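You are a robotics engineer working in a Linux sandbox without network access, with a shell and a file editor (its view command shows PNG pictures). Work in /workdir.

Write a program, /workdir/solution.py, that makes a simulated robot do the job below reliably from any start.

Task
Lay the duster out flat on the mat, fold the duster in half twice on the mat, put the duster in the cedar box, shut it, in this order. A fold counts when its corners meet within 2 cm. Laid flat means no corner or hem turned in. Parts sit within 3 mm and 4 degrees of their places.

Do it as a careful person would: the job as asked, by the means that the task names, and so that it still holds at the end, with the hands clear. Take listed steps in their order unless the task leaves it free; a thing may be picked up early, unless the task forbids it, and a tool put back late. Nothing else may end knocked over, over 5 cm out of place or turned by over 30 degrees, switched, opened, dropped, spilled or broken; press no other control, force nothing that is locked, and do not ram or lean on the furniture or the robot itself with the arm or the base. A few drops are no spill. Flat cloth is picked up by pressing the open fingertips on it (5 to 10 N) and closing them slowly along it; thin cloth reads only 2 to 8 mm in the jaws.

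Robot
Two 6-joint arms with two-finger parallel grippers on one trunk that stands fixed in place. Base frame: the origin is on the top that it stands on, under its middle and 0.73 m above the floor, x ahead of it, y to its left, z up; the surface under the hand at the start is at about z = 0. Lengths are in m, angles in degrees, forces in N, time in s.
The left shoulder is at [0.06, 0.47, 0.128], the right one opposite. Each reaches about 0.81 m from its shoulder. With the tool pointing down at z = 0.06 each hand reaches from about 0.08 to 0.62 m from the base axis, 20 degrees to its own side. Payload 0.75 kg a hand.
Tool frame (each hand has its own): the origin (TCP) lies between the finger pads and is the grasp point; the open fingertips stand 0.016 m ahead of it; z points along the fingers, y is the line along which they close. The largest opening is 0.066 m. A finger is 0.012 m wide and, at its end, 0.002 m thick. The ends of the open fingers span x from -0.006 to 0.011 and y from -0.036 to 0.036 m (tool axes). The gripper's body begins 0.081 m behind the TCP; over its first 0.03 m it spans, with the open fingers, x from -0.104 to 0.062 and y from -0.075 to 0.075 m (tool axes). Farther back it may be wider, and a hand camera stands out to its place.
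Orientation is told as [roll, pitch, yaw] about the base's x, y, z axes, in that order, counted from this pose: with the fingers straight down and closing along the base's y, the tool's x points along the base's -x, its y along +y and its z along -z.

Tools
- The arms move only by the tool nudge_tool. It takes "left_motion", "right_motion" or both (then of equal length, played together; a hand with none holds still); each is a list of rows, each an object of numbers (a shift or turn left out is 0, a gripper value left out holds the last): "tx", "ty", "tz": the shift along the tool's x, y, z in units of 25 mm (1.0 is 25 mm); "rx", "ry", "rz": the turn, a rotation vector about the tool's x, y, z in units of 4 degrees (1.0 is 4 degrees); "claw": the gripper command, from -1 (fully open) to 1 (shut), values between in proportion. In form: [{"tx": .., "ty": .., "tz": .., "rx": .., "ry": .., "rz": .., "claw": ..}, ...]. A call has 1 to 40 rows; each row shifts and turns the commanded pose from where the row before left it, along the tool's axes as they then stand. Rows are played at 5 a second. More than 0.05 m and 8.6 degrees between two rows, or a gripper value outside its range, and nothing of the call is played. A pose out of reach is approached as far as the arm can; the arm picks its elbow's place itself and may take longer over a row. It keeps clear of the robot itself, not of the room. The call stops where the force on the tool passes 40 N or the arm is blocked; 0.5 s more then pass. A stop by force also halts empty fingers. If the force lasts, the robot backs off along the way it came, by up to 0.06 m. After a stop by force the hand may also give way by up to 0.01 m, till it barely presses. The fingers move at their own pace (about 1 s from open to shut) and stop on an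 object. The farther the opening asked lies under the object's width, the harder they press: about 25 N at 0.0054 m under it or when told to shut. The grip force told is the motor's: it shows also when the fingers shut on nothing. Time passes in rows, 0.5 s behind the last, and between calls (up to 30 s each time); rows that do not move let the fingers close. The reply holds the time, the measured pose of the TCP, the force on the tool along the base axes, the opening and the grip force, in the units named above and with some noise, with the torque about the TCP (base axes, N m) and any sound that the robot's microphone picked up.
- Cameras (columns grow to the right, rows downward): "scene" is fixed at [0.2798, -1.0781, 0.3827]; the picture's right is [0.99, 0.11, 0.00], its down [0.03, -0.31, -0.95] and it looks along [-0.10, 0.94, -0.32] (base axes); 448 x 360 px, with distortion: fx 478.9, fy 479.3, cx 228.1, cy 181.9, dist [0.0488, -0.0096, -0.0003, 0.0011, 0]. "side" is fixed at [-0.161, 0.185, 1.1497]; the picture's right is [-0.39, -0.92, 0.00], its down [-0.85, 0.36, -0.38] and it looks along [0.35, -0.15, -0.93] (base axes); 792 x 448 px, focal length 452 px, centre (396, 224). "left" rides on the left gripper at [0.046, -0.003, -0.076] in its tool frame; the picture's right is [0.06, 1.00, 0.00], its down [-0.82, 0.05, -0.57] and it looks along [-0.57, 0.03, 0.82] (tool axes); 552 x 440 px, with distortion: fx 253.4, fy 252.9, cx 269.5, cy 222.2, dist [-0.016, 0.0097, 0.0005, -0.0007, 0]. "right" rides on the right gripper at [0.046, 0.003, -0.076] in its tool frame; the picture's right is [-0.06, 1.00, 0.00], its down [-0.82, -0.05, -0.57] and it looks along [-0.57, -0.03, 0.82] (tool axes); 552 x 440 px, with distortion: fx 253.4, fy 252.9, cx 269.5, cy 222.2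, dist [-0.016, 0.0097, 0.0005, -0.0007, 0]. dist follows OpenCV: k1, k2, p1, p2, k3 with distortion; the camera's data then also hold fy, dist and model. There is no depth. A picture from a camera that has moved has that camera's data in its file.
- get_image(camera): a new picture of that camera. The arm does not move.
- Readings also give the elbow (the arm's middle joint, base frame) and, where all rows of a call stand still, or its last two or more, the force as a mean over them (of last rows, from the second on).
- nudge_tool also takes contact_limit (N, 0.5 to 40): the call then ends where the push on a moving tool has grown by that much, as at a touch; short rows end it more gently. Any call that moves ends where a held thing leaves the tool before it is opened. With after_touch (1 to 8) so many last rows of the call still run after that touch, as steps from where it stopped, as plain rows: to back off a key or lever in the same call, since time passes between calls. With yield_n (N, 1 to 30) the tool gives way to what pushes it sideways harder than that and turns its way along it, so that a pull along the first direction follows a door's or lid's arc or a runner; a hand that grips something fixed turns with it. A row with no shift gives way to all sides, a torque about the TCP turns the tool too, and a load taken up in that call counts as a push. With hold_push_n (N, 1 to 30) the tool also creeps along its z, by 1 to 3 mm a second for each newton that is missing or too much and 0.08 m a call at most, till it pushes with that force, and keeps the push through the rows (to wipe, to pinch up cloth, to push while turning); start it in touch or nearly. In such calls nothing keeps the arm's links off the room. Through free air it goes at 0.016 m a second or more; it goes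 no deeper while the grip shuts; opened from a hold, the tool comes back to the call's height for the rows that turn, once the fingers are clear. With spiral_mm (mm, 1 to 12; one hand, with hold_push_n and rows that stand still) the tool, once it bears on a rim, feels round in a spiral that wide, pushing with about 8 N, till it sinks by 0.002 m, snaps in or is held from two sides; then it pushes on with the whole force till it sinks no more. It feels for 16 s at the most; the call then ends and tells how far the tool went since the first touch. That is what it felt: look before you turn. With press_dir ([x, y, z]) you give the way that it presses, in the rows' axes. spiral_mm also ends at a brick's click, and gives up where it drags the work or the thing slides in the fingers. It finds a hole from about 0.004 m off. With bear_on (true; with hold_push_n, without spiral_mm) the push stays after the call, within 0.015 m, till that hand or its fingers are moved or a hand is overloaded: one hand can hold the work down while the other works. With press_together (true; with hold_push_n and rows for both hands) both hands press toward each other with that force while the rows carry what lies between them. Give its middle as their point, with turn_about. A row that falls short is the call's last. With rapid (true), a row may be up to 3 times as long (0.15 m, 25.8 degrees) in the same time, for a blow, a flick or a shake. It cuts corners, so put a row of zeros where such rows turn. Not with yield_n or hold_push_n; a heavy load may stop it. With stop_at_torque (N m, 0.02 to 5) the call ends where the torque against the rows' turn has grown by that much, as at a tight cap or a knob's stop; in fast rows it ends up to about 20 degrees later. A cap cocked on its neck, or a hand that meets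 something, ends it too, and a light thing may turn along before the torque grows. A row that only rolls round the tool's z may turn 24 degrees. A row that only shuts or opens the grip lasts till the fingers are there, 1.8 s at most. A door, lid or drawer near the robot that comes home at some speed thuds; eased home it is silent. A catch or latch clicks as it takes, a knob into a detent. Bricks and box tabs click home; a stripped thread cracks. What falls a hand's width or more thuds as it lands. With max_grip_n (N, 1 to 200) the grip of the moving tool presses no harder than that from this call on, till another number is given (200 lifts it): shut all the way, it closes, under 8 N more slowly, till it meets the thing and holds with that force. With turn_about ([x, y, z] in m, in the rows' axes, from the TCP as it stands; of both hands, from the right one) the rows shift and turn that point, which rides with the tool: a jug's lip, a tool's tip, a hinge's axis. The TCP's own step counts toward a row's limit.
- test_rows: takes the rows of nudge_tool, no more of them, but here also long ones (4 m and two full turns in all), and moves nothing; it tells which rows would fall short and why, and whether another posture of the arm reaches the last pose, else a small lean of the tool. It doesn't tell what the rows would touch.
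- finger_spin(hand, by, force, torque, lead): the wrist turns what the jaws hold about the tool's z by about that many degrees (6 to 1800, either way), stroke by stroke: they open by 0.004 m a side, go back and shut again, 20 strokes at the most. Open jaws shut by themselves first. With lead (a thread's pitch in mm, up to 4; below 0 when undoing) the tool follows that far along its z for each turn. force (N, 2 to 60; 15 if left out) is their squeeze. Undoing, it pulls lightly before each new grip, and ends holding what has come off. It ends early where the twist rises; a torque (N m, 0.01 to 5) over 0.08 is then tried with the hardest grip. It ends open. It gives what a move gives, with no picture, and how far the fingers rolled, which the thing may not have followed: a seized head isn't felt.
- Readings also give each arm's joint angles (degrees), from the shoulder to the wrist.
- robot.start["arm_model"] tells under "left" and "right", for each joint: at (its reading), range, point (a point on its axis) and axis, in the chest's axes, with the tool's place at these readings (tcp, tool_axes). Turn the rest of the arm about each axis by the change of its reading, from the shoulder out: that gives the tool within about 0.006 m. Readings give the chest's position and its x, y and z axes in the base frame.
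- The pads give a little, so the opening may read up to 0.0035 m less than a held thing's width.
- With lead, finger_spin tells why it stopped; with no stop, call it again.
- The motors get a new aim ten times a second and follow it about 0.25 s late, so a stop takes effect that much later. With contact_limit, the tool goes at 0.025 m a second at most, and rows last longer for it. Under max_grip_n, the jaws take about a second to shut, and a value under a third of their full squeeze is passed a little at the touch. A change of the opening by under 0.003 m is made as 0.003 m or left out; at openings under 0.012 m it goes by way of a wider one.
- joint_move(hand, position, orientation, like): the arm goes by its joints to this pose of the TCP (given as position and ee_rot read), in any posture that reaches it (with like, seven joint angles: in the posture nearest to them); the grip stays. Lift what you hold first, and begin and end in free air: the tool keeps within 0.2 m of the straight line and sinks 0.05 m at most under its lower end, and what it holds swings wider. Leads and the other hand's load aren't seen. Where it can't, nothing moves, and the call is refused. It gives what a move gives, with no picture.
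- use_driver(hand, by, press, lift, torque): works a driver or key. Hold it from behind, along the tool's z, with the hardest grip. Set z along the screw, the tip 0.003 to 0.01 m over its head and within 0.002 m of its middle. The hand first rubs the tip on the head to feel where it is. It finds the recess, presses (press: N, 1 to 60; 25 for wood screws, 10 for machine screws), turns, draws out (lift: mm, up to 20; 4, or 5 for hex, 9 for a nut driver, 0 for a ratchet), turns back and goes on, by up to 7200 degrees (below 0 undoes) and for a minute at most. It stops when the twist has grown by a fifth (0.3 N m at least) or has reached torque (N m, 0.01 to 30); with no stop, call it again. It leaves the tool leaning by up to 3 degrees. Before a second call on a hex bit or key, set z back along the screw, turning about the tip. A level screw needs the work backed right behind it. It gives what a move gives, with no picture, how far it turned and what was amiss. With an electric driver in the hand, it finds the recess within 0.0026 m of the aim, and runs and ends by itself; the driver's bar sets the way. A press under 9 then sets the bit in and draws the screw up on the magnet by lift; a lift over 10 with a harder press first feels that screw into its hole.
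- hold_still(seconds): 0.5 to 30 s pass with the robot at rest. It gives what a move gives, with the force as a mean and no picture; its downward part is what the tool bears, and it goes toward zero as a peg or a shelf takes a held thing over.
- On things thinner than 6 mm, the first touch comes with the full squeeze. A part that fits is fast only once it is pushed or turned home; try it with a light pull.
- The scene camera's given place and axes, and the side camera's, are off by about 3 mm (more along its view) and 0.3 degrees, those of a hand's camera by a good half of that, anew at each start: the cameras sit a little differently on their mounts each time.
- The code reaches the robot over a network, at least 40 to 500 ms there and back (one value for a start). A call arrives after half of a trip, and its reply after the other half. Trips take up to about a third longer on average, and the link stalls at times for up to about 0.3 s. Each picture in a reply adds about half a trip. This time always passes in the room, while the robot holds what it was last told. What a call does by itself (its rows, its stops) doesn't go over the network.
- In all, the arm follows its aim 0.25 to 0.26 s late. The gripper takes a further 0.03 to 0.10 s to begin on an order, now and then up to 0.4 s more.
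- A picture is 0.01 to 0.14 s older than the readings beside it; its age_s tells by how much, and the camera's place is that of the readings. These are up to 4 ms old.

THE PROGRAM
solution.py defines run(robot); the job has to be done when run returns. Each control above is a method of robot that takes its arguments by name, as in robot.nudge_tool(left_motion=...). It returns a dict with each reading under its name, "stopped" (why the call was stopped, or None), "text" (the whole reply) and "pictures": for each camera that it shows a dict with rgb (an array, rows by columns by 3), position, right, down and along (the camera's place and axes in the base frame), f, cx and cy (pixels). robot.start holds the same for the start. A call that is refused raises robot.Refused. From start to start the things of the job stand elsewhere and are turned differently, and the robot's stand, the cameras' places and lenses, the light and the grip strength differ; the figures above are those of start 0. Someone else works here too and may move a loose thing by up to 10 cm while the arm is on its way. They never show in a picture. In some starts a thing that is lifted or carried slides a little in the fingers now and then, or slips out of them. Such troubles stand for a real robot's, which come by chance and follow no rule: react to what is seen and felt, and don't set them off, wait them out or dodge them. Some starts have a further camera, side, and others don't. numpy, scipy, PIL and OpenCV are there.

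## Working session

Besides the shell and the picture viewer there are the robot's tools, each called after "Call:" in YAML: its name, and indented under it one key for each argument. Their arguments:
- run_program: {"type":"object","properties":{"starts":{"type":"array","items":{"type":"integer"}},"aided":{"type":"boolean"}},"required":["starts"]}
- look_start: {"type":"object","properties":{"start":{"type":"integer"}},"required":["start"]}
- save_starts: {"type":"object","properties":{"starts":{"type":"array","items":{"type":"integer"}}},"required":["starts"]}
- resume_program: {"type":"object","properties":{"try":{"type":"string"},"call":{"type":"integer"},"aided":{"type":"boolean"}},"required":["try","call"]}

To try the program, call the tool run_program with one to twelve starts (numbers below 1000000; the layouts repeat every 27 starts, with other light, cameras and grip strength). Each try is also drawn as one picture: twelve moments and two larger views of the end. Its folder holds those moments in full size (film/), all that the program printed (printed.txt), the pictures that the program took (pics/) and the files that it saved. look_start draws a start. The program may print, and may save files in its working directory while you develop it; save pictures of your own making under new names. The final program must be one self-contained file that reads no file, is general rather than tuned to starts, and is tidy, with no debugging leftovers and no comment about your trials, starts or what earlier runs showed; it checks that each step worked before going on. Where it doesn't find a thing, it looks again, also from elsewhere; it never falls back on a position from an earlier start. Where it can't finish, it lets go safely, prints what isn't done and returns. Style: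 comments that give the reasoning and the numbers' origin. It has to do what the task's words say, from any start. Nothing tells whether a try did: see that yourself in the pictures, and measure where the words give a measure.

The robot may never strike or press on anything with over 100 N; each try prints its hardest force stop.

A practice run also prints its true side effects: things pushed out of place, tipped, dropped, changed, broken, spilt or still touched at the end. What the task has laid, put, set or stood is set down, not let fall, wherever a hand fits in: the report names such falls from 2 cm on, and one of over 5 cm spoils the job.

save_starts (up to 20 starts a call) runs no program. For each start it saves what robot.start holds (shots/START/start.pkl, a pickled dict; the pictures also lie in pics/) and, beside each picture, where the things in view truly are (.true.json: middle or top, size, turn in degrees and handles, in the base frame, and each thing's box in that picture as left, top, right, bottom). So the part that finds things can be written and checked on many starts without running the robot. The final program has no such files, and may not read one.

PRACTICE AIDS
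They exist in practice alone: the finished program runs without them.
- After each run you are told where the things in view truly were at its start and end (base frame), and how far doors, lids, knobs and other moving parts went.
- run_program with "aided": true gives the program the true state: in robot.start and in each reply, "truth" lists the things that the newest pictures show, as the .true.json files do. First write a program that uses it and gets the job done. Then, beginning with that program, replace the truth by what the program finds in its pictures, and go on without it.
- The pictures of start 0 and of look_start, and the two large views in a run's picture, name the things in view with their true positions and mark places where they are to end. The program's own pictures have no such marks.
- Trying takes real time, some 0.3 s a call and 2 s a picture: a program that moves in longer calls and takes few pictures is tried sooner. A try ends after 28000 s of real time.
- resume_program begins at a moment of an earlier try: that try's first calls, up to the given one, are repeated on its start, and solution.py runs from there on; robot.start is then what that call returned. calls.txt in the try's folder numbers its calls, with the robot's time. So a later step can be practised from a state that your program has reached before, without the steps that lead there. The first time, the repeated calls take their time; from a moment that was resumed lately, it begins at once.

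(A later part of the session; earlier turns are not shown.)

```bash
cd /workdir && cat src/50_cloth.py src/58_scout.py
```

```text
# ---------------------------------------------------------------- seeing the duster

SIDE = 0.27     # the duster's edge
# Its outline along x and y: flat, folded once and folded twice.
SQUARE, STRIP, PACKET = (SIDE, SIDE), (SIDE, SIDE / 2), (SIDE / 2, SIDE / 2)
ORANGE = 0.55   # what hues() gives halfway across its edge


def behind_fingers(points, camera, tool):
    """Which of these points the open fingers hide from their own hand's camera."""
    eye = (inverse(tool) @ camera)[:3, 3]
    rays = (points - camera[:3, 3]) @ tool[:3, :3]
    share = (np.sign(rays[..., 1]) * FULL_OPENING / 2 - eye[1]) / (rays[..., 1] + 1e-9)
    x, back = eye[0] + share * rays[..., 0], TIP_AHEAD - eye[2] - share * rays[..., 2]
    # A finger's inner face is a triangle that widens toward the palm; 4 mm are added all round.
    return (back > -0.004) & (x < 0.013 + 0.32 * back) & ((x > -0.005 - 0.2 * back) | (back > 0.06))


def sight_quality(points, view, camera, tool):
    """How steeply a hand's camera looks down on these points; 0 where it does not see them."""
    pixels = view.project(points, camera)
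    inside = np.all((pixels > 3) & (pixels < np.array(view.rgb.shape[1::-1]) - 4), axis=-1)
    steep = (camera[2, 3] - points[..., 2]) / np.linalg.norm(points - camera[:3, 3], axis=-1)
    return np.where(inside & (steep > 0.6) & ~behind_fingers(points, camera, tool), steep, 0)


def hues(view):
    """Two images: how orange each pixel is, and whether it is too vivid to be cedar.

    With the mat taken as grey, the log of red over blue is 1.4 on the duster, and still 1.1 where
    its red is overexposed.  Green over blue tells it from the wood, but for the box's dim walls.
    """
    red, green, blue = np.moveaxis((view.rgb + 3) / view.arm.grey, 2, 0)
    bright = (red - blue > 0.8) | (view.rgb[..., 0] > 245)
    return np.log(red / blue), (np.log(green / blue) > 0.58) & bright


class Outline:
    """The duster as seen from above, put together from several pictures."""

    CELL = 0.002

    def __init__(self, middle, height, wooden):
        self.chart, self.height = Chart(middle, 1.0, self.CELL), height
        self.points = np.dstack([self.chart.places, np.full(self.chart.places.shape[:2], height)])
        self.wooden = wooden(self.chart.places)
        self.quality = np.zeros(self.wooden.shape)
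        self.orange = np.zeros(self.wooden.shape, bool)
        self.mask = None

    def add(self, view):
        """Takes over the cells that this picture shows more steeply than those before it."""
        quality = sight_quality(self.points, view, view.pose, view.tool)
        orange, vivid = (self.chart.draw(view, image, self.height) for image in hues(view))
        orange = np.where(self.wooden, vivid > 0.5, orange > ORANGE)
        self.orange = np.where(quality > self.quality, orange, self.orange)
        self.quality = np.maximum(quality, self.quality)
        cloth = grow(shrink(self.orange, 1), 1)
        # Parts that a finger cuts apart in the picture still belong together.
        labels, count = ndimage.label(cloth | (grow(cloth, 20) & (self.quality == 0)))
        sizes = np.bincount(labels[cloth], minlength=count + 1)
        big_enough = sizes.max() * self.CELL ** 2 > 0.03 * SIDE ** 2
        self.mask = ndimage.binary_fill_holes(cloth & (labels == sizes.argmax())) if big_enough else None

    def unseen(self):
        """Points that may be cloth and have not been in a picture."""
        blank = (self.quality == 0) & ~self.mask
        return self.points[blank & grow(blank & grow(self.mask, 2), 20)]

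    def close(self):
        """Traces the rim in steps of 2 mm, anticlockwise."""
        contours = cv2.findContours(self.mask.astype(np.uint8), cv2.RETR_EXTERNAL, cv2.CHAIN_APPROX_NONE)[0]
        rim = self.chart.places[tuple(max(contours, key=len)[:, 0, ::-1].T)]
        rim = ndimage.gaussian_filter1d(rim, 0.8, axis=0, mode="wrap")
        if cv2.contourArea(rim.astype(np.float32), oriented=True) < 0:
            rim = rim[::-1]
        rim = np.vstack([rim, rim[:1]])
        way = np.r_[0, np.cumsum(np.linalg.norm(np.diff(rim, axis=0), axis=1))]
        steps = np.arange(0, way[-1], self.CELL)
        self.rim = np.stack([np.interp(steps, way, rim[:, axis]) for axis in (0, 1)], 1)
        self.middle = self.chart.places[self.mask].mean(0)
        self.openness = self.mask.sum() * self.CELL ** 2 / SIDE ** 2
        self.depth = ndimage.distance_transform_edt(self.mask) * self.CELL
        return self

    def inside(self, places):
        """How far these places lie inside the rim."""
        return self.chart.at(self.depth, np.asarray(places, float))

    def angles(self, length):
        """The inner angle at each point of the rim, between chords of this length."""
        ahead, behind = (np.roll(self.rim, by * round(length / self.CELL), 0) - self.rim for by in (-1, 1))
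        return np.degrees(np.angle((behind @ [1, 1j]) / (ahead @ [1, 1j]))) % 360

    def corners(self):
        """The indices of the rim's outward corners."""
        angles = (self.angles(0.012) + self.angles(0.026)) / 2
        sharpest = angles == ndimage.minimum_filter1d(angles, 17, mode="wrap")
        return np.flatnonzero(sharpest & (angles < 150))

    def stretch_of_rim(self, first, last):
        return self.rim[(first + np.arange((last - first) % len(self.rim) + 1)) % len(self.rim)]

    def hems(self):
        """Straight runs of the rim that may be whole hems, as (doubt, first index, last index)."""
        corners, found = self.corners(), []
        # A clean corner is square both close up and farther in; a pleated one is a narrow tail.
        skew = (np.abs(self.angles(0.026) - 90) + np.abs(self.angles(0.06) - 90)) / 2
        for first in corners:
            for last in corners:
                run = self.stretch_of_rim(first, last)
                length = norm(run[-1] - run[0])
                if not 0.6 * SIDE < length < 1.08 * SIDE or len(run) * self.CELL > 1.15 * length:
                    continue
                bow = np.abs((run - run[0]) @ across(unit(run[-1] - run[0]))).max()
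                # A run that goes round a further corner may pass from one layer's hem to another's.
                passed = np.count_nonzero((corners - first - 1) % len(self.rim) < len(run) - 2)
                doubt = abs(length - SIDE) / 0.025 + bow / 0.015 + skew[[first, last]].sum() / 45 + 2.5 * passed
                found.append((float(doubt), first, last))
        return sorted(found)


class Quad:
    """Four straight sides fitted to an outline; its corners run anticlockwise from the near right."""

    def __init__(self, outline):
        self.outline, rim = outline, outline.rim
        corners = cv2.boxPoints(cv2.minAreaRect((rim * 1000).astype(np.float32))).astype(float) / 1000
        corners = np.array(sorted(corners, key=lambda corner: bearing(corner - corners.mean(0))))
        for reach in (0.02, 0.012, 0.006, 0.004):
            normals, offsets = [], []
            for start, end in zip(corners, np.roll(corners, -1, 0)):
                inward = across(unit(end - start))
                share, off = (rim - start) @ (end - start) / norm(end - start) ** 2, (rim - start) @ inward
                near = (np.abs(share - 0.5) < 0.42) & (np.abs(off) < reach)
                slope, offset = np.polyfit(share[near], off[near], 1) if near.sum() > 15 else (0, 0)
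                normals.append(across(unit(end - start + slope * inward)))
                offsets.append(normals[-1] @ (start + offset * inward))
            corners = np.array([np.linalg.lstsq([normals[i - 1], normals[i]], [offsets[i - 1], offsets[i]],
                                                rcond=None)[0] for i in range(4)])
        self.corners, self.middle = corners, corners.mean(0)
        self.sides = np.linalg.norm(np.roll(corners, -1, 0) - corners, axis=1)
        self.diagonals = np.linalg.norm(corners[2:] - corners[:2], axis=1)
        # How far the cloth falls short of each corner, and how far its rim strays from the sides.
        self.blunt = np.linalg.norm(rim[:, None] - corners, axis=2).min(0)
        self.stray = np.abs((rim @ np.array(normals).T - offsets).min(1)).max()

    def at(self, ahead, left):
        """The point at these shares (0 to 1) of the way from the near side and from the right one."""
        return vec((1 - ahead) * (1 - left), ahead * (1 - left), ahead * left, (1 - ahead) * left) @ self.corners

    def is_flat(self):
        """A corner or hem that is turned in costs 13 mm or more: the cloth bends no tighter."""
        return (self.sides.min() > SIDE - 0.01 and self.diagonals.min() > np.sqrt(2) * SIDE - 0.016
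                and self.blunt.max() < 0.009 and self.stray < 0.009)

    def is_folded(self, length, width):
        """Whether all layers lie on one oblong; corners 2 cm apart would add 1 cm or more to it."""
        excess = self.sides - [length, width, length, width]
        return excess.max() < 0.012 and excess.min() > -0.02 and self.blunt.max() < 0.018 and self.stray < 0.014
# ---------------------------------------------------------------- looking about

# Fingertip poses (x, y, z, yaw, lean).  The first list scans the bench in front of the robot; the
# others count from the mat's middle and differ in every joint, so that each offset shows.
SCAN = [(0.24, -0.22, 0.24, 20, -25), (0.32, -0.08, 0.2, 45, -10), (0.38, -0.32, 0.24, 20, -20),
        (0.2, -0.3, 0.24, 80, 0)]
SIGHTS = {"right": [(0.04, -0.03, 0.2, 110, -10), (0.11, 0.01, 0.08, 60, 10), (0.04, -0.07, 0.1, -20, 0),
                    (0.04, -0.17, 0.16, 50, 20), (0.1, -0.05, 0.15, 0, -15), (0.06, 0.0, 0.14, 80, 0)],
          "left": [(0.14, 0.33, 0.24, -90, -10), (0.02, 0.31, 0.2, -80, 15), (0.06, 0.15, 0.12, -140, 0),
                   (0.04, 0.13, 0.08, -70, 15), (0.06, 0.15, 0.13, 0, -10), (0.1, 0.13, 0.15, -45, 0),
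                   (0.08, 0.18, 0.16, -100, 10)]}
ENOUGH_SIGHTS = 5


def side_of(arm):
    return np.sign(arm.shoulder[1])


def resting_pose(arm):
    """High up, clear of the mat and of the other arm."""
    return tip_pose(vec(0.27, 0.27 * side_of(arm), 0.2), attitude(-50 * side_of(arm)))


class Scout:
    """Moves the hands' cameras about to find the mat, the box, its lid and the duster."""

    def __init__(self, rig):
        self.rig = rig
        self.calibration = Calibration(rig)
        self.views = [arm.view for arm in rig.arms]

    def on_mat(self, x, y):
        return (self.calibration.mat @ vec(x, y, 0, 1))[:2]

    def from_mat(self, places):
        return (places - self.calibration.mat[:2, 3]) @ self.calibration.mat[:2, :2]

    def wooden(self, places):
        """The side of the bench beyond the mat's left edge, where the box has its place."""
        return self.from_mat(places)[..., 1] > MAT_SIZE / 2 + 0.008

    def look_from(self, arm, pose):
        """A picture from this pose, with the other hand out of the way; None if it cannot get there."""
        rig, other = self.rig, self.rig.other(arm)
        if not arm.reaches(pose):
            return None
        goals = {arm: pose}
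        if side_of(other) * other.tip[1] < 0.22:
            goals[other] = resting_pose(other)
            if not rig.allows(rig.route(goals)):
                rig.travel({other: goals.pop(other)})
        if not rig.allows(rig.route(goals)):
            return None
        rig.travel(goals)
        self.views.append(rig.look(arm))
        return arm.view

    def rest(self):
        """Draws the hands back, first the one that is in the other's way."""
        for arm in sorted(self.rig.arms, key=lambda arm: -side_of(arm) * arm.tip[1]):
            if norm(arm.tip - tip_of(resting_pose(arm))) > 0.03:
                self.rig.travel({arm: resting_pose(arm)})

    def calibrate(self):
        def sight(arm, place, z, yaw, lean):
            view = self.look_from(arm, tip_pose(vec(place, z), attitude(yaw, lean)))
            return view is not None and self.calibration.add(view)

        if not any(sight(self.rig.right, vec(x, y), *rest) for x, y, *rest in SCAN):
            raise Trouble("the mat is not in sight")
        for arm in (self.rig.right, self.rig.left):
            for x, y, *rest in SIGHTS[arm.name]:
                if self.calibration.count(arm) < ENOUGH_SIGHTS:
                    sight(arm, self.calibration.mat[:2, 3] + (x, y), *rest)
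            if self.calibration.count(arm) < 3:
                raise Trouble(f"the {arm.name} hand's camera does not make out the mat")
        self.balance_colours()

    def balance_colours(self):
        """The mat is grey, and so tells each camera's colour cast."""
        points = np.pad(Chart(self.on_mat(0, 0), 0.36, 0.01).places, ((0, 0), (0, 0), (0, 1)))
        for view in self.views:
            view.pose = view.arm.camera_pose(view.angles, view.told)
        for arm in self.rig.arms:
            colours = [sample(view.rgb, view.project(points))[sight_quality(points, view, view.pose, view.tool) > 0]
                       for view in self.views if view.arm is arm]
            arm.grey = np.median(np.vstack(colours), axis=0) + 3

    def likely_places(self, vivid):
        """Where the pictures so far show most of the duster's colour, or of the wood's; then the rest."""
        chart = Chart((0.25, 0), 1.5, 0.01)
        points = np.dstack([chart.places, np.full(chart.places.shape[:2], 0.02)])
        left = (np.abs(chart.places[..., 0] - 0.24) < 0.24) & (np.abs(chart.places[..., 1]) < 0.6)
        for _ in range(8):
            seen = hits = 0
            for view in self.views:
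                orange, bright = hues(view)
                shown = sight_quality(points, view, view.pose, view.tool) > 0
                seen = seen + shown
                hits = hits + shown * (chart.draw(view, (orange > ORANGE) & (bright == vivid), 0.02) > 0.5)
            promise = blur(hits / np.maximum(seen, 1) + 0.05 * (seen == 0), 5)
            place = chart.places[np.unravel_index(np.argmax(np.where(left, promise, -1)), left.shape)]
            left &= np.linalg.norm(chart.places - place, axis=2) > 0.1
            yield place

    def look_down(self, arm, place, height):
        """A picture from straight over a place, with the fingers leaning out of the way."""
        for turn in (90, 60, 30):
            pose = tip_pose(UP * height, attitude(-turn * side_of(arm), -25))
            camera = pose @ inverse(arm.view.tool) @ arm.view.pose
            view = self.look_from(arm, shifted(pose, vec(place - camera[:2, 3], 0)))
            if view is not None:
                return view
        return None

    def find(self, name, seen_in, guesses):
        """What seen_in makes of a picture from straight over the thing."""
        for place in itertools.chain(guesses, self.likely_places(vivid=False)):
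            for _ in range(3):
                view = self.look_down(self.rig.left, place, 0.17)
                found = view and seen_in(view)
                if not found:
                    break
                if norm(found[0] - place) < 0.025:
                    return found
                place = found[0]
        raise Trouble(f"the {name} is not in sight")

    def view_of(self, wanted):
        """A picture that shows as much of these points as one can, as steeply as it can."""
        wanted = wanted[::max(1, len(wanted) // 300)]
        middle = wanted.mean(0)[:2]
        arm = self.rig.left if self.from_mat(middle)[1] > 0.17 else self.rig.right
        mount, now, options = inverse(arm.view.tool) @ arm.view.pose, arm.pose, []
        shifts = (-0.12, -0.06, 0, 0.06, 0.12)
        for yaw, lean, x, y, z in itertools.product((0, 45, 90), (-28, -10, 10), shifts, shifts, (0.17, 0.23, 0.3)):
            pose = tip_pose(vec(middle + (x, y), z), attitude(-yaw * side_of(arm), lean))
            quality = sight_quality(wanted, arm.view, pose @ mount, pose)
            effort = 0.1 * norm(pose[:3, 3] - now[:3, 3]) + 0.03 * norm(rotvec_of(pose[:3, :3].T @ now[:3, :3]))
            options.append(((quality > 0).mean() + 0.5 * quality.mean() - effort, pose))
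        options = (pose for _, pose in sorted(options, key=lambda option: -option[0]) if arm.reaches(pose))
        for pose in itertools.islice(options, 12):
            view = self.look_from(arm, pose)
            if view is not None:
                return view
        return None

    def inspect(self, quad):
        """The quad once more, with each corner seen from straight above: a curled one hides at a slant."""
        outline = quad.outline
        for corner in quad.corners:
            near = np.linalg.norm(outline.chart.places - corner, axis=2) < 0.02
            view = self.view_of(outline.points[near]) if outline.quality[near].mean() < 0.96 else None
            if view is not None:
                outline.add(view)
        if outline.mask is None:
            raise Trouble("the duster has gone from its place")
        return Quad(outline.close())

    def duster(self, guess=None, radius=0.19, height=0.003):
        """The duster's whole outline, traced at this height."""
        for place in itertools.chain([] if guess is None else [guess], self.likely_places(vivid=True)):
            outline = Outline(place, height, self.wooden)
            wanted = outline.points[np.linalg.norm(outline.chart.places - place, axis=2) < radius]
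            for _ in range(5):
                view = self.view_of(wanted)
                if view is not None:
                    outline.add(view)
                if view is None or outline.mask is None:
                    break
                wanted = outline.unseen()
                if len(wanted) == 0:
                    break
            if outline.mask is not None:
                return outline.close()
        raise Trouble("the duster is not in sight")
```

```bash
cd /workdir && cat src/75_fold.py src/80_lid.py src/55_box.py
```

```text
# ---------------------------------------------------------------- plans for folding and stowing

def first_folds(rig, flat, place):
    """Pinched up by the middles of its side hems, the cloth hangs in two equal halves: that is the fold.

    The hands then turn a quarter and lay it over to the left.
    """
    right, left = flat.at(0.5, 0), flat.at(0.5, 1)
    along = unit(left - right)
    spots = left - 0.022 * along, right + 0.022 * along
    for end_y, way, crease, lean in itertools.product((0.095, 0.075, 0.055), (0.18, 0.16), (180, 0), (9, 13)):
        grips = {arm: Grip(spot, attitude(bearing(along) + 90 + 90 * side_of(arm), lean))
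                 for arm, spot in zip(rig.arms, spots)}
        end = place + vec(-0.004, end_y)
        yield lambda: Lay(grips, 0.044, 0.13, end - vec(0, way), end, wrap(crease - bearing(along)))


class TurnOver:
    """A plan for the second fold: the strip's far end is turned over onto its near end.

    A pinch from above would leave the lower layer behind.  So the left hand pinches the crease, which
    joins the layers, and lifts it.  The right hand puts a finger into the gap, runs it along under
    the far edge and takes the two corners by their faces.
    """

    BITE, OPENING = 0.03, 0.06              # of the left hand and of the right
    # The holds, as distances from the far edge and from the strip's side.
    CREASE_HOLD, CORNER_HOLD = (0.035, 0.022), (0.028, 0.02)
    LIFT, SKIM = 0.028, 0.007               # the heights of the lifted crease and of the finger under it

    def __init__(self, rig, strip, near_end, lean):
        left, right = rig.arms
        ahead = self.ahead = unit(strip.at(1, 0.5) - strip.at(0, 0.5))
        aside = self.aside = across(ahead)
        yaw = bearing(ahead)
        # The strip is first drawn ahead, so that the left hand ends clear of the mast.
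        self.drag = ahead * max(0.01, near_end - strip.at(0, 1)[0])
        self.target = strip.at(0, 0) + self.drag
        self.starts, self.ends = {}, {}
        for arm, side, (depth, inset) in ((left, 1, self.CREASE_HOLD), (right, 0, self.CORNER_HOLD)):
            inward = unit(strip.at(1, 1 - side) - strip.at(1, side)) * inset
            self.starts[arm] = strip.at(1, side) - depth * ahead + inward
            self.ends[arm] = strip.at(0, side) + self.drag + depth * ahead - side_of(arm) * inset * aside
        # The inner finger stays put, while the outer one pushes the crease up against it.
        self.grips = {left: Grip(self.starts[left] + aside * self.BITE / 2, attitude(yaw, lean), -aside)}
        # Each hand's axes at the start, at the top and at the end.  Both keep their wrists outward.
        tilt = lambda degrees: rotation(-vec(ahead, 0) * np.radians(degrees))
        self.axes = {left: (tilt(25) @ attitude(yaw, lean), attitude(yaw - 90, 42), tilt(35) @ attitude(yaw - 180, 20)),
                     right: (beak(heading(yaw + 150), 50, -90), attitude(yaw + 90, 36), beak(heading(yaw + 30), 45, 90))}
        self.heights = {left: (self.LIFT, 0.02), right: (0.02, 0.012)}
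        # Lifted, the crease gives way toward the hems, or it would draw them after it.
        self.lift = [tip_pose(vec(self.starts[left], 0.015), attitude(yaw, lean)),
                     tip_pose(vec(self.starts[left] - 0.005 * aside, self.LIFT), self.axes[left][0])]
        gap = strip.at(1, 1) - 0.035 * aside
        self.run = [gap + 0.014 * ahead, gap - self.CORNER_HOLD[0] * ahead, self.starts[right]]
        self.before = skimming(self.run[0] + 0.008 * ahead, self.axes[right][0], self.OPENING, 0.016)

    def arc(self, shares, shift=0.0):
        """Stages of the turn.  It is flatter than a half circle, so the cloth never pulls taut."""
        stages = []
        for share in shares:
            stages.append({})
            for arm, axes in self.axes.items():
                start, end = self.starts[arm] + self.drag, self.ends[arm] + shift
                half = int(share > 0.5)
                R = between(pose_of(0, axes[half]), pose_of(0, axes[half + 1]), 2 * share - half)[:3, :3]
                height = np.interp(share, (0, 1), self.heights[arm]) + 0.33 * norm(end - start) * np.sin(np.pi * share)
                stages[-1][arm] = tip_pose(vec(start + (end - start) * (1 - np.cos(np.pi * share)) / 2, height), R)
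        return stages

    def reach_in(self, rig):
        return rig.route({rig.right: shifted(self.before, vec(0.02 * self.ahead, 0.05))}) + [{rig.right: self.before}]

    def stages(self, rig):
        run = [{rig.right: skimming(place, self.axes[rig.right][0], self.OPENING, self.SKIM)} for place in self.run]
        return (approach(rig, hover(self.grips)) + [{rig.left: pose} for pose in self.lift]
                + self.reach_in(rig) + run + self.arc(np.linspace(0, 1, 9)))

    def take(self, rig):
        if not pinch(rig, self.grips, self.BITE, 6.0) or rig.move({rig.left: self.lift}, speed=0.06):
            return False
        rig.settle({rig.left: self.lift[-1]}, tries=2)
        if rig.follow(self.reach_in(rig), speed=0.2, opening=self.OPENING):
            return False
        rig.settle({rig.right: self.before}, within=0.002, tries=1)
        shut = scoop(rig, rig.right, self.run, self.axes[rig.right][0], self.OPENING, self.SKIM)
        # Two flat layers read 2.4 mm, and one reads half of that.
        if shut and holding(rig.arms) and rig.right.width > 0.0017:
            return True
        draw_out(rig, [rig.right])
        return False

    def corner_shift(self, view):
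        """How far the near corner lies from where it is expected: the stiff crease pushes it about."""
        chart = Chart(self.target, 0.07, 0.001)
        cloth = chart.draw(view, (hues(view)[0] > ORANGE) & (view.rgb[..., 0] > 0.4 * view.arm.grey[0]), 0.002) > 0.5
        places = chart.places[grow(shrink(cloth, 1), 1)] - self.target
        if len(places):
            shift = places[np.argmin(places @ (self.ahead + self.aside))]
            if norm(shift) < 0.025:
                return shift
        return vec(0, 0)

    def carry(self, rig):
        """True if the cloth stayed in both hands until it lay."""
        if rig.follow(self.arc(np.linspace(0, 0.87, 8)), speed=0.1) or not holding(rig.arms):
            return False
        last, = self.arc([1.0], self.corner_shift(rig.look(rig.right)))
        rig.move(last, speed=0.06)
        rig.settle(last, tries=2)
        draw_out(rig, rig.arms)
        return True


def second_folds(rig, strip, place):
    for near_end, lean in itertools.product((-0.105, -0.09), (30, 36)):
        yield lambda: TurnOver(rig, strip, place[0] + near_end, lean)


class Stow:
    """A plan: the left hand takes the packet by its closed corner and lays it into the box.

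    All layers meet at that corner, so none can shift against another while they hang from it.
    """

    OPENING, DEPTH = 0.04, 0.018
    # The fingertips' way down, as (distance past the box's middle along its diagonal, height).  The
    # packet hangs 0.17 m long: its low end brushes over the rim, and so trails when it lands.
    WAY_IN = ((-0.17, 0.26), (-0.17, 0.22), (-0.10, 0.20), (-0.04, 0.16), (0.01, 0.11), (0.05, 0.07), (0.08, 0.042))

    def __init__(self, arm, packet, box, side):
        self.arm = arm
        out = unit(packet.at(1, 1) - packet.middle)
        reach = packet.outline.rim @ out
        corner = packet.outline.rim[reach > reach.max() - 0.015].mean(0)
        corner = corner + out * (reach.max() - corner @ out)
        self.run = [corner + 0.012 * out, corner - self.DEPTH * out]
        self.R = beak(-out, 45, side)
        self.before = {arm: skimming(self.run[0], self.R, self.OPENING, 0.012)}
        middle, yaw = box
        diagonal = heading(bearing(out) + wrap(yaw + 45 - bearing(out), 90))
        held, over = self.run[1], middle + self.WAY_IN[0][0] * diagonal
        self.way = [tip_pose(vec(held - 0.01 * out, 0.04), self.R), tip_pose(vec(held - 0.05 * out, 0.13), self.R),
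                    tip_pose(vec((held - 0.05 * out + over) / 2, 0.23), beak(-out, 39, side))]
        self.way += [tip_pose(vec(middle + way * diagonal, height), beak(-diagonal, 33, side))
                     for way, height in self.WAY_IN]

    def stages(self, rig):
        return approach(rig, self.before) + [{self.arm: pose} for pose in self.way]

    def take(self, rig):
        come_to(rig, self.before, self.OPENING)
        # Lower than 3 mm the fingertip sticks on the mat; the packet's bend is 10 mm high and more.
        if scoop(rig, self.arm, self.run, self.R, self.OPENING, 0.004):
            return True
        draw_out(rig, [self.arm])
        return False

    def carry(self, rig):
        """True if the packet stayed in the hand until it lay in the box."""
        arm = self.arm
        if rig.move({arm: self.way}, speed=0.1) or not holding([arm]):
            return False
        pose = arm.aim
        upward = pose[:3, 1] * np.sign(pose[2, 1])
        rig.play({arm: [(shifted(pose, upward * opening / 2), opening) for opening in (0.007, 0.014, 0.02, 0.02)]})
        rig.move({arm: [shifted(arm.aim, -pose[:3, 2] * way) for way in (0.03, 0.1)]}, speed=0.07)
        return True
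# ---------------------------------------------------------------- the lid

class Shut:
    """A plan: the left hand takes the lid by its knob and sets it into the box's mouth."""

    def __init__(self, arm, lid, height, box, hand_yaw):
        self.arm = arm
        self.lid = pose_of(vec(lid[0], height), spin("z", lid[1]))
        self.seat = pose_of(vec(box[0], LID_ON_BOX), spin("z", lid[1] + wrap(box[1] - lid[1], 90)))
        self.grasp = tip_pose(vec(lid[0], height + 0.003), attitude(hand_yaw))

    def way(self, held):
        """The hand's poses for a lid that lies at 'held' in its axes; the lid's plug clears the rim."""
        return [pose_of(vec(lid[:2, 3], height), lid[:3, :3]) @ inverse(held)
                for lid, height in ((self.lid, 0.1), (self.seat, 0.1), (self.seat, LID_ON_BOX))]

    def before(self):
        return {self.arm: shifted(self.grasp, 0.035 * UP)}

    def stages(self, rig):
        return approach(rig, self.before()) + [{self.arm: pose}
                                               for pose in [self.grasp] + self.way(inverse(self.grasp) @ self.lid)]

    def holds_knob(self):
        return abs(self.arm.width - KNOB_WIDTH) < 0.004

    def take(self, rig):
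        """Where the lid then lies in the hand's axes; None if the knob was not there."""
        arm = self.arm
        come_to(rig, self.before(), 0.05)
        # The hand's camera sees the knob to the last, in case the lid has been moved meanwhile.
        knob = knob_in(rig.look(arm), self.lid[:2, 3], self.lid[2, 3])
        if knob is None or norm(knob - self.lid[:2, 3]) > 0.004:
            return None
        rig.sink_toward(arm, self.grasp, (0.015, 0.005, 0.0))
        rig.jaws([arm], 0.0, rows=6)
        if not self.holds_knob():
            return None
        held = inverse(arm.pose) @ self.lid
        held[1, 3] = 0.0                    # the jaws centre the knob between them
        return held

    def carry(self, rig):
        arm, held = self.arm, self.take(rig)
        if held is not None:
            *high, seat = self.way(held)
            if not rig.move({arm: high}, speed=0.11) and self.holds_knob():
                rig.sink_toward(arm, seat, (0.022, 0.016, 0.012, 0.009))
            self.set_down(rig)
        rig.jaws([arm], 0.05, rows=4)
        rise(rig, [arm], 0.13)

    def set_down(self, rig):
        """Sinks in steps of 2.5 mm until the lid is borne by what is under it."""
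        arm, idle = self.arm, None
        while self.holds_knob() and tip_of(arm.aim)[2] > LID_ON_BOARD - 0.005:
            rig.play({arm: [(shifted(arm.aim, -0.0025 * UP), None)] + [(None, None)] * 3})
            idle = arm.force[2] if idle is None else min(idle, arm.force[2])
            if arm.force[2] > idle + 4.5:
                break
# ---------------------------------------------------------------- seeing the box and its lid

# Measured on the parts.  Heights count from the bench; box and lid stand on a board 11 mm thick.
BOX_OUTER, BOX_INNER = 0.194, 0.180
BOX_FLOOR, BOX_RIM = 0.017, 0.059
LID_ON_BOARD, LID_ON_BOX = 0.022, 0.064     # the height of the lid's upper face
KNOB_HEIGHT, KNOB_WIDTH = 0.018, 0.0255


def log_colours(view, darkest=0.3):
    """Log of red, green and blue; NaN where the black fingers are in the way."""
    brightest = view.rgb.max(2)
    black = grow(shrink(brightest < darkest * np.percentile(brightest, 80), 4), 7)
    return np.where(black[..., None], np.nan, np.log(view.rgb + 6)).astype(np.float32)


def colours_at(view, colours, places, height):
    return sample(colours, view.project(np.dstack([places, np.full(places.shape[:2], height)])))


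def contrast(inner, outer):
    """How unlike two log colours are; hue counts more than brightness, which shadows change."""
    step = inner - outer
    return np.sqrt(step.mean(-1) ** 2 + 9 * (step[..., 0] - step[..., 1]) ** 2)


def edge_offsets(view, colours, places, normals, height, reach, strength_of=contrast, probes=(-0.001, 0.001)):
    """How far along each normal the strongest edge lies (NaN if none does), and which are in view."""
    offsets = np.arange(-reach, reach + 1e-6, 0.00025)
    strength = strength_of(*(colours_at(view, colours, places[:, None] + normals[:, None] * (offsets[:, None] + by),
                                        height) for by in probes))
    in_view = np.isfinite(strength).all(1)
    strength = np.nan_to_num(strength)
    peak, most = strength.argmax(1), strength.max(1)
    weights = np.clip(strength - 0.7 * most[:, None], 1e-9, None)
    weights *= np.abs(np.arange(len(offsets)) - peak[:, None]) < 6
    seen = in_view & (most > 0.06) & (peak > 0) & (peak < len(offsets) - 1)
    return np.where(seen, weights @ offsets / weights.sum(1), np.nan), in_view


def robust_fit(A, offsets):
    """Solves A x = offsets in spite of stray edges; tells which rows agree within 1 mm."""
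    seen = np.isfinite(offsets)
    if seen.sum() < 12:
        return np.zeros(A.shape[1]), seen & False
    x = least_squares(lambda x: A[seen] @ x - 1000 * offsets[seen], np.zeros(A.shape[1]),
                      loss="cauchy", f_scale=0.5).x / 1000
    return x, np.abs(A @ x - offsets) < 0.001


def square_marks(size, yaw):
    """Points along a square's sides, and their outward normals."""
    normals = np.repeat([heading(yaw + 90 * side) for side in range(4)], 25, axis=0)
    along = np.tile(np.linspace(-0.45, 0.45, 25), 4) * size
    return normals * size / 2 + normals[:, ::-1] * [-1, 1] * along[:, None], normals, along


def search_square(view, height, sizes, knob):
    """The middle and yaw of the wooden square that fits best, by sliding it over top views."""
    colours, cell, best = log_colours(view), 0.002, (0.0, None, None)
    run = round(min(sizes) / cell)
    for yaw in range(0, 90, 3):
        grid = Chart((0, 0), 0.6, cell).places @ spin("z", yaw)[:2, :2].T + view.pose[:2, 3]
        top, sides = colours_at(view, colours, grid, height), []
        for axis in (0, 1):
            edges = np.nan_to_num(contrast(np.roll(top, 1, axis), np.roll(top, -1, axis)))
            lines = cv2.blur(np.minimum(edges, 0.3), (run, 1) if axis == 0 else (1, run))
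            sides += [np.roll(lines, round(sign * size / 2 / cell), axis) for size in sizes for sign in (1, -1)]
        wood = np.nan_to_num(top[..., 0] - top[..., 1]) > 0.2
        score = np.sqrt(np.maximum(sides, 0)).mean(0) * (cv2.blur(wood.astype(np.float32), (run, run)) > 0.4)
        if knob and wood.any():
            red = colours_at(view, colours, grid, height + KNOB_HEIGHT)[..., 0]
            red = np.nan_to_num(red, nan=np.median(top[..., 0][wood]))
            score *= cv2.blur(red, (31, 31)) - cv2.blur(red, (9, 9)) > 0.1
        if score.max() > best[0]:
            best = (score.max(), grid[np.unravel_index(score.argmax(), score.shape)], yaw)
    return best[1:]


def box_in(view):
    """The open box's middle and yaw, from the inner edge of its rim; None if it does not show."""
    middle, yaw = search_square(view, BOX_RIM, (BOX_OUTER, BOX_INNER), knob=False)
    if middle is None:
        return None
    for reach in (0.009, 0.004, 0.003):
        places, normals, along = square_marks(BOX_INNER, yaw)
        # The rim's top is lighter than the wall inside.
        offsets, in_view = edge_offsets(view, log_colours(view), middle + places, normals, BOX_RIM, reach,
                                        lambda wall, rim: (rim - wall).mean(-1))
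        change, agree = robust_fit(np.c_[normals, -along, np.ones(len(along))], offsets)
        middle, yaw = middle + change[:2], yaw + np.degrees(change[2])
    sound = agree.reshape(4, -1).sum(1).min() >= 5 and agree.sum() > 0.7 * in_view.sum() and abs(change[3]) < 0.0025
    return (middle, wrap(yaw, 90)) if sound else None


def knob_in(view, middle, height):
    """The middle of the dark knob on a lid at this height; None if it is not near 'middle'."""
    normals = np.array([heading(angle) for angle in range(0, 360, 6)])
    colours = log_colours(view, darkest=0)      # the knob is nearly as dark as the fingers
    for reach in (0.009, 0.004, 0.002):
        # The head's rounded edge shows as a dark line, which its shadow does not displace.
        offsets, _ = edge_offsets(view, colours, middle + normals * KNOB_WIDTH / 2, normals, height + KNOB_HEIGHT, reach,
                                  lambda top, edge, lid: (np.minimum(top, lid) - edge).mean(-1), (-0.002, 0, 0.002))
        change, agree = robust_fit(normals, offsets)
        middle = middle + change
    return middle if agree.mean() > 0.45 else None


def lid_in(view, height):
    """The lid's middle, its yaw and how far it lies above this height; None if it does not show."""
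    middle, yaw = search_square(view, height, (BOX_OUTER,), knob=True)
    middle = None if middle is None else knob_in(view, middle, height)
    if middle is None:
        return None
    for reach in (0.007, 0.004):
        places, normals, along = square_marks(BOX_OUTER, yaw)
        # Each side may be off by itself: the board's edge, or the lid's flank, shows right beside it.
        offsets, _ = edge_offsets(view, log_colours(view), middle + places, normals, height, reach)
        change, agree = robust_fit(np.c_[np.repeat(np.eye(4), 25, axis=0), -along], offsets)
        yaw += np.degrees(change[4])
    # A lid that lies higher is nearer to the camera and looks larger.
    rise = change[:4].mean() / (BOX_OUTER / 2) * (view.pose[2, 3] - height)
    return (middle, wrap(yaw, 90), rise) if agree.sum() >= 35 else None
```

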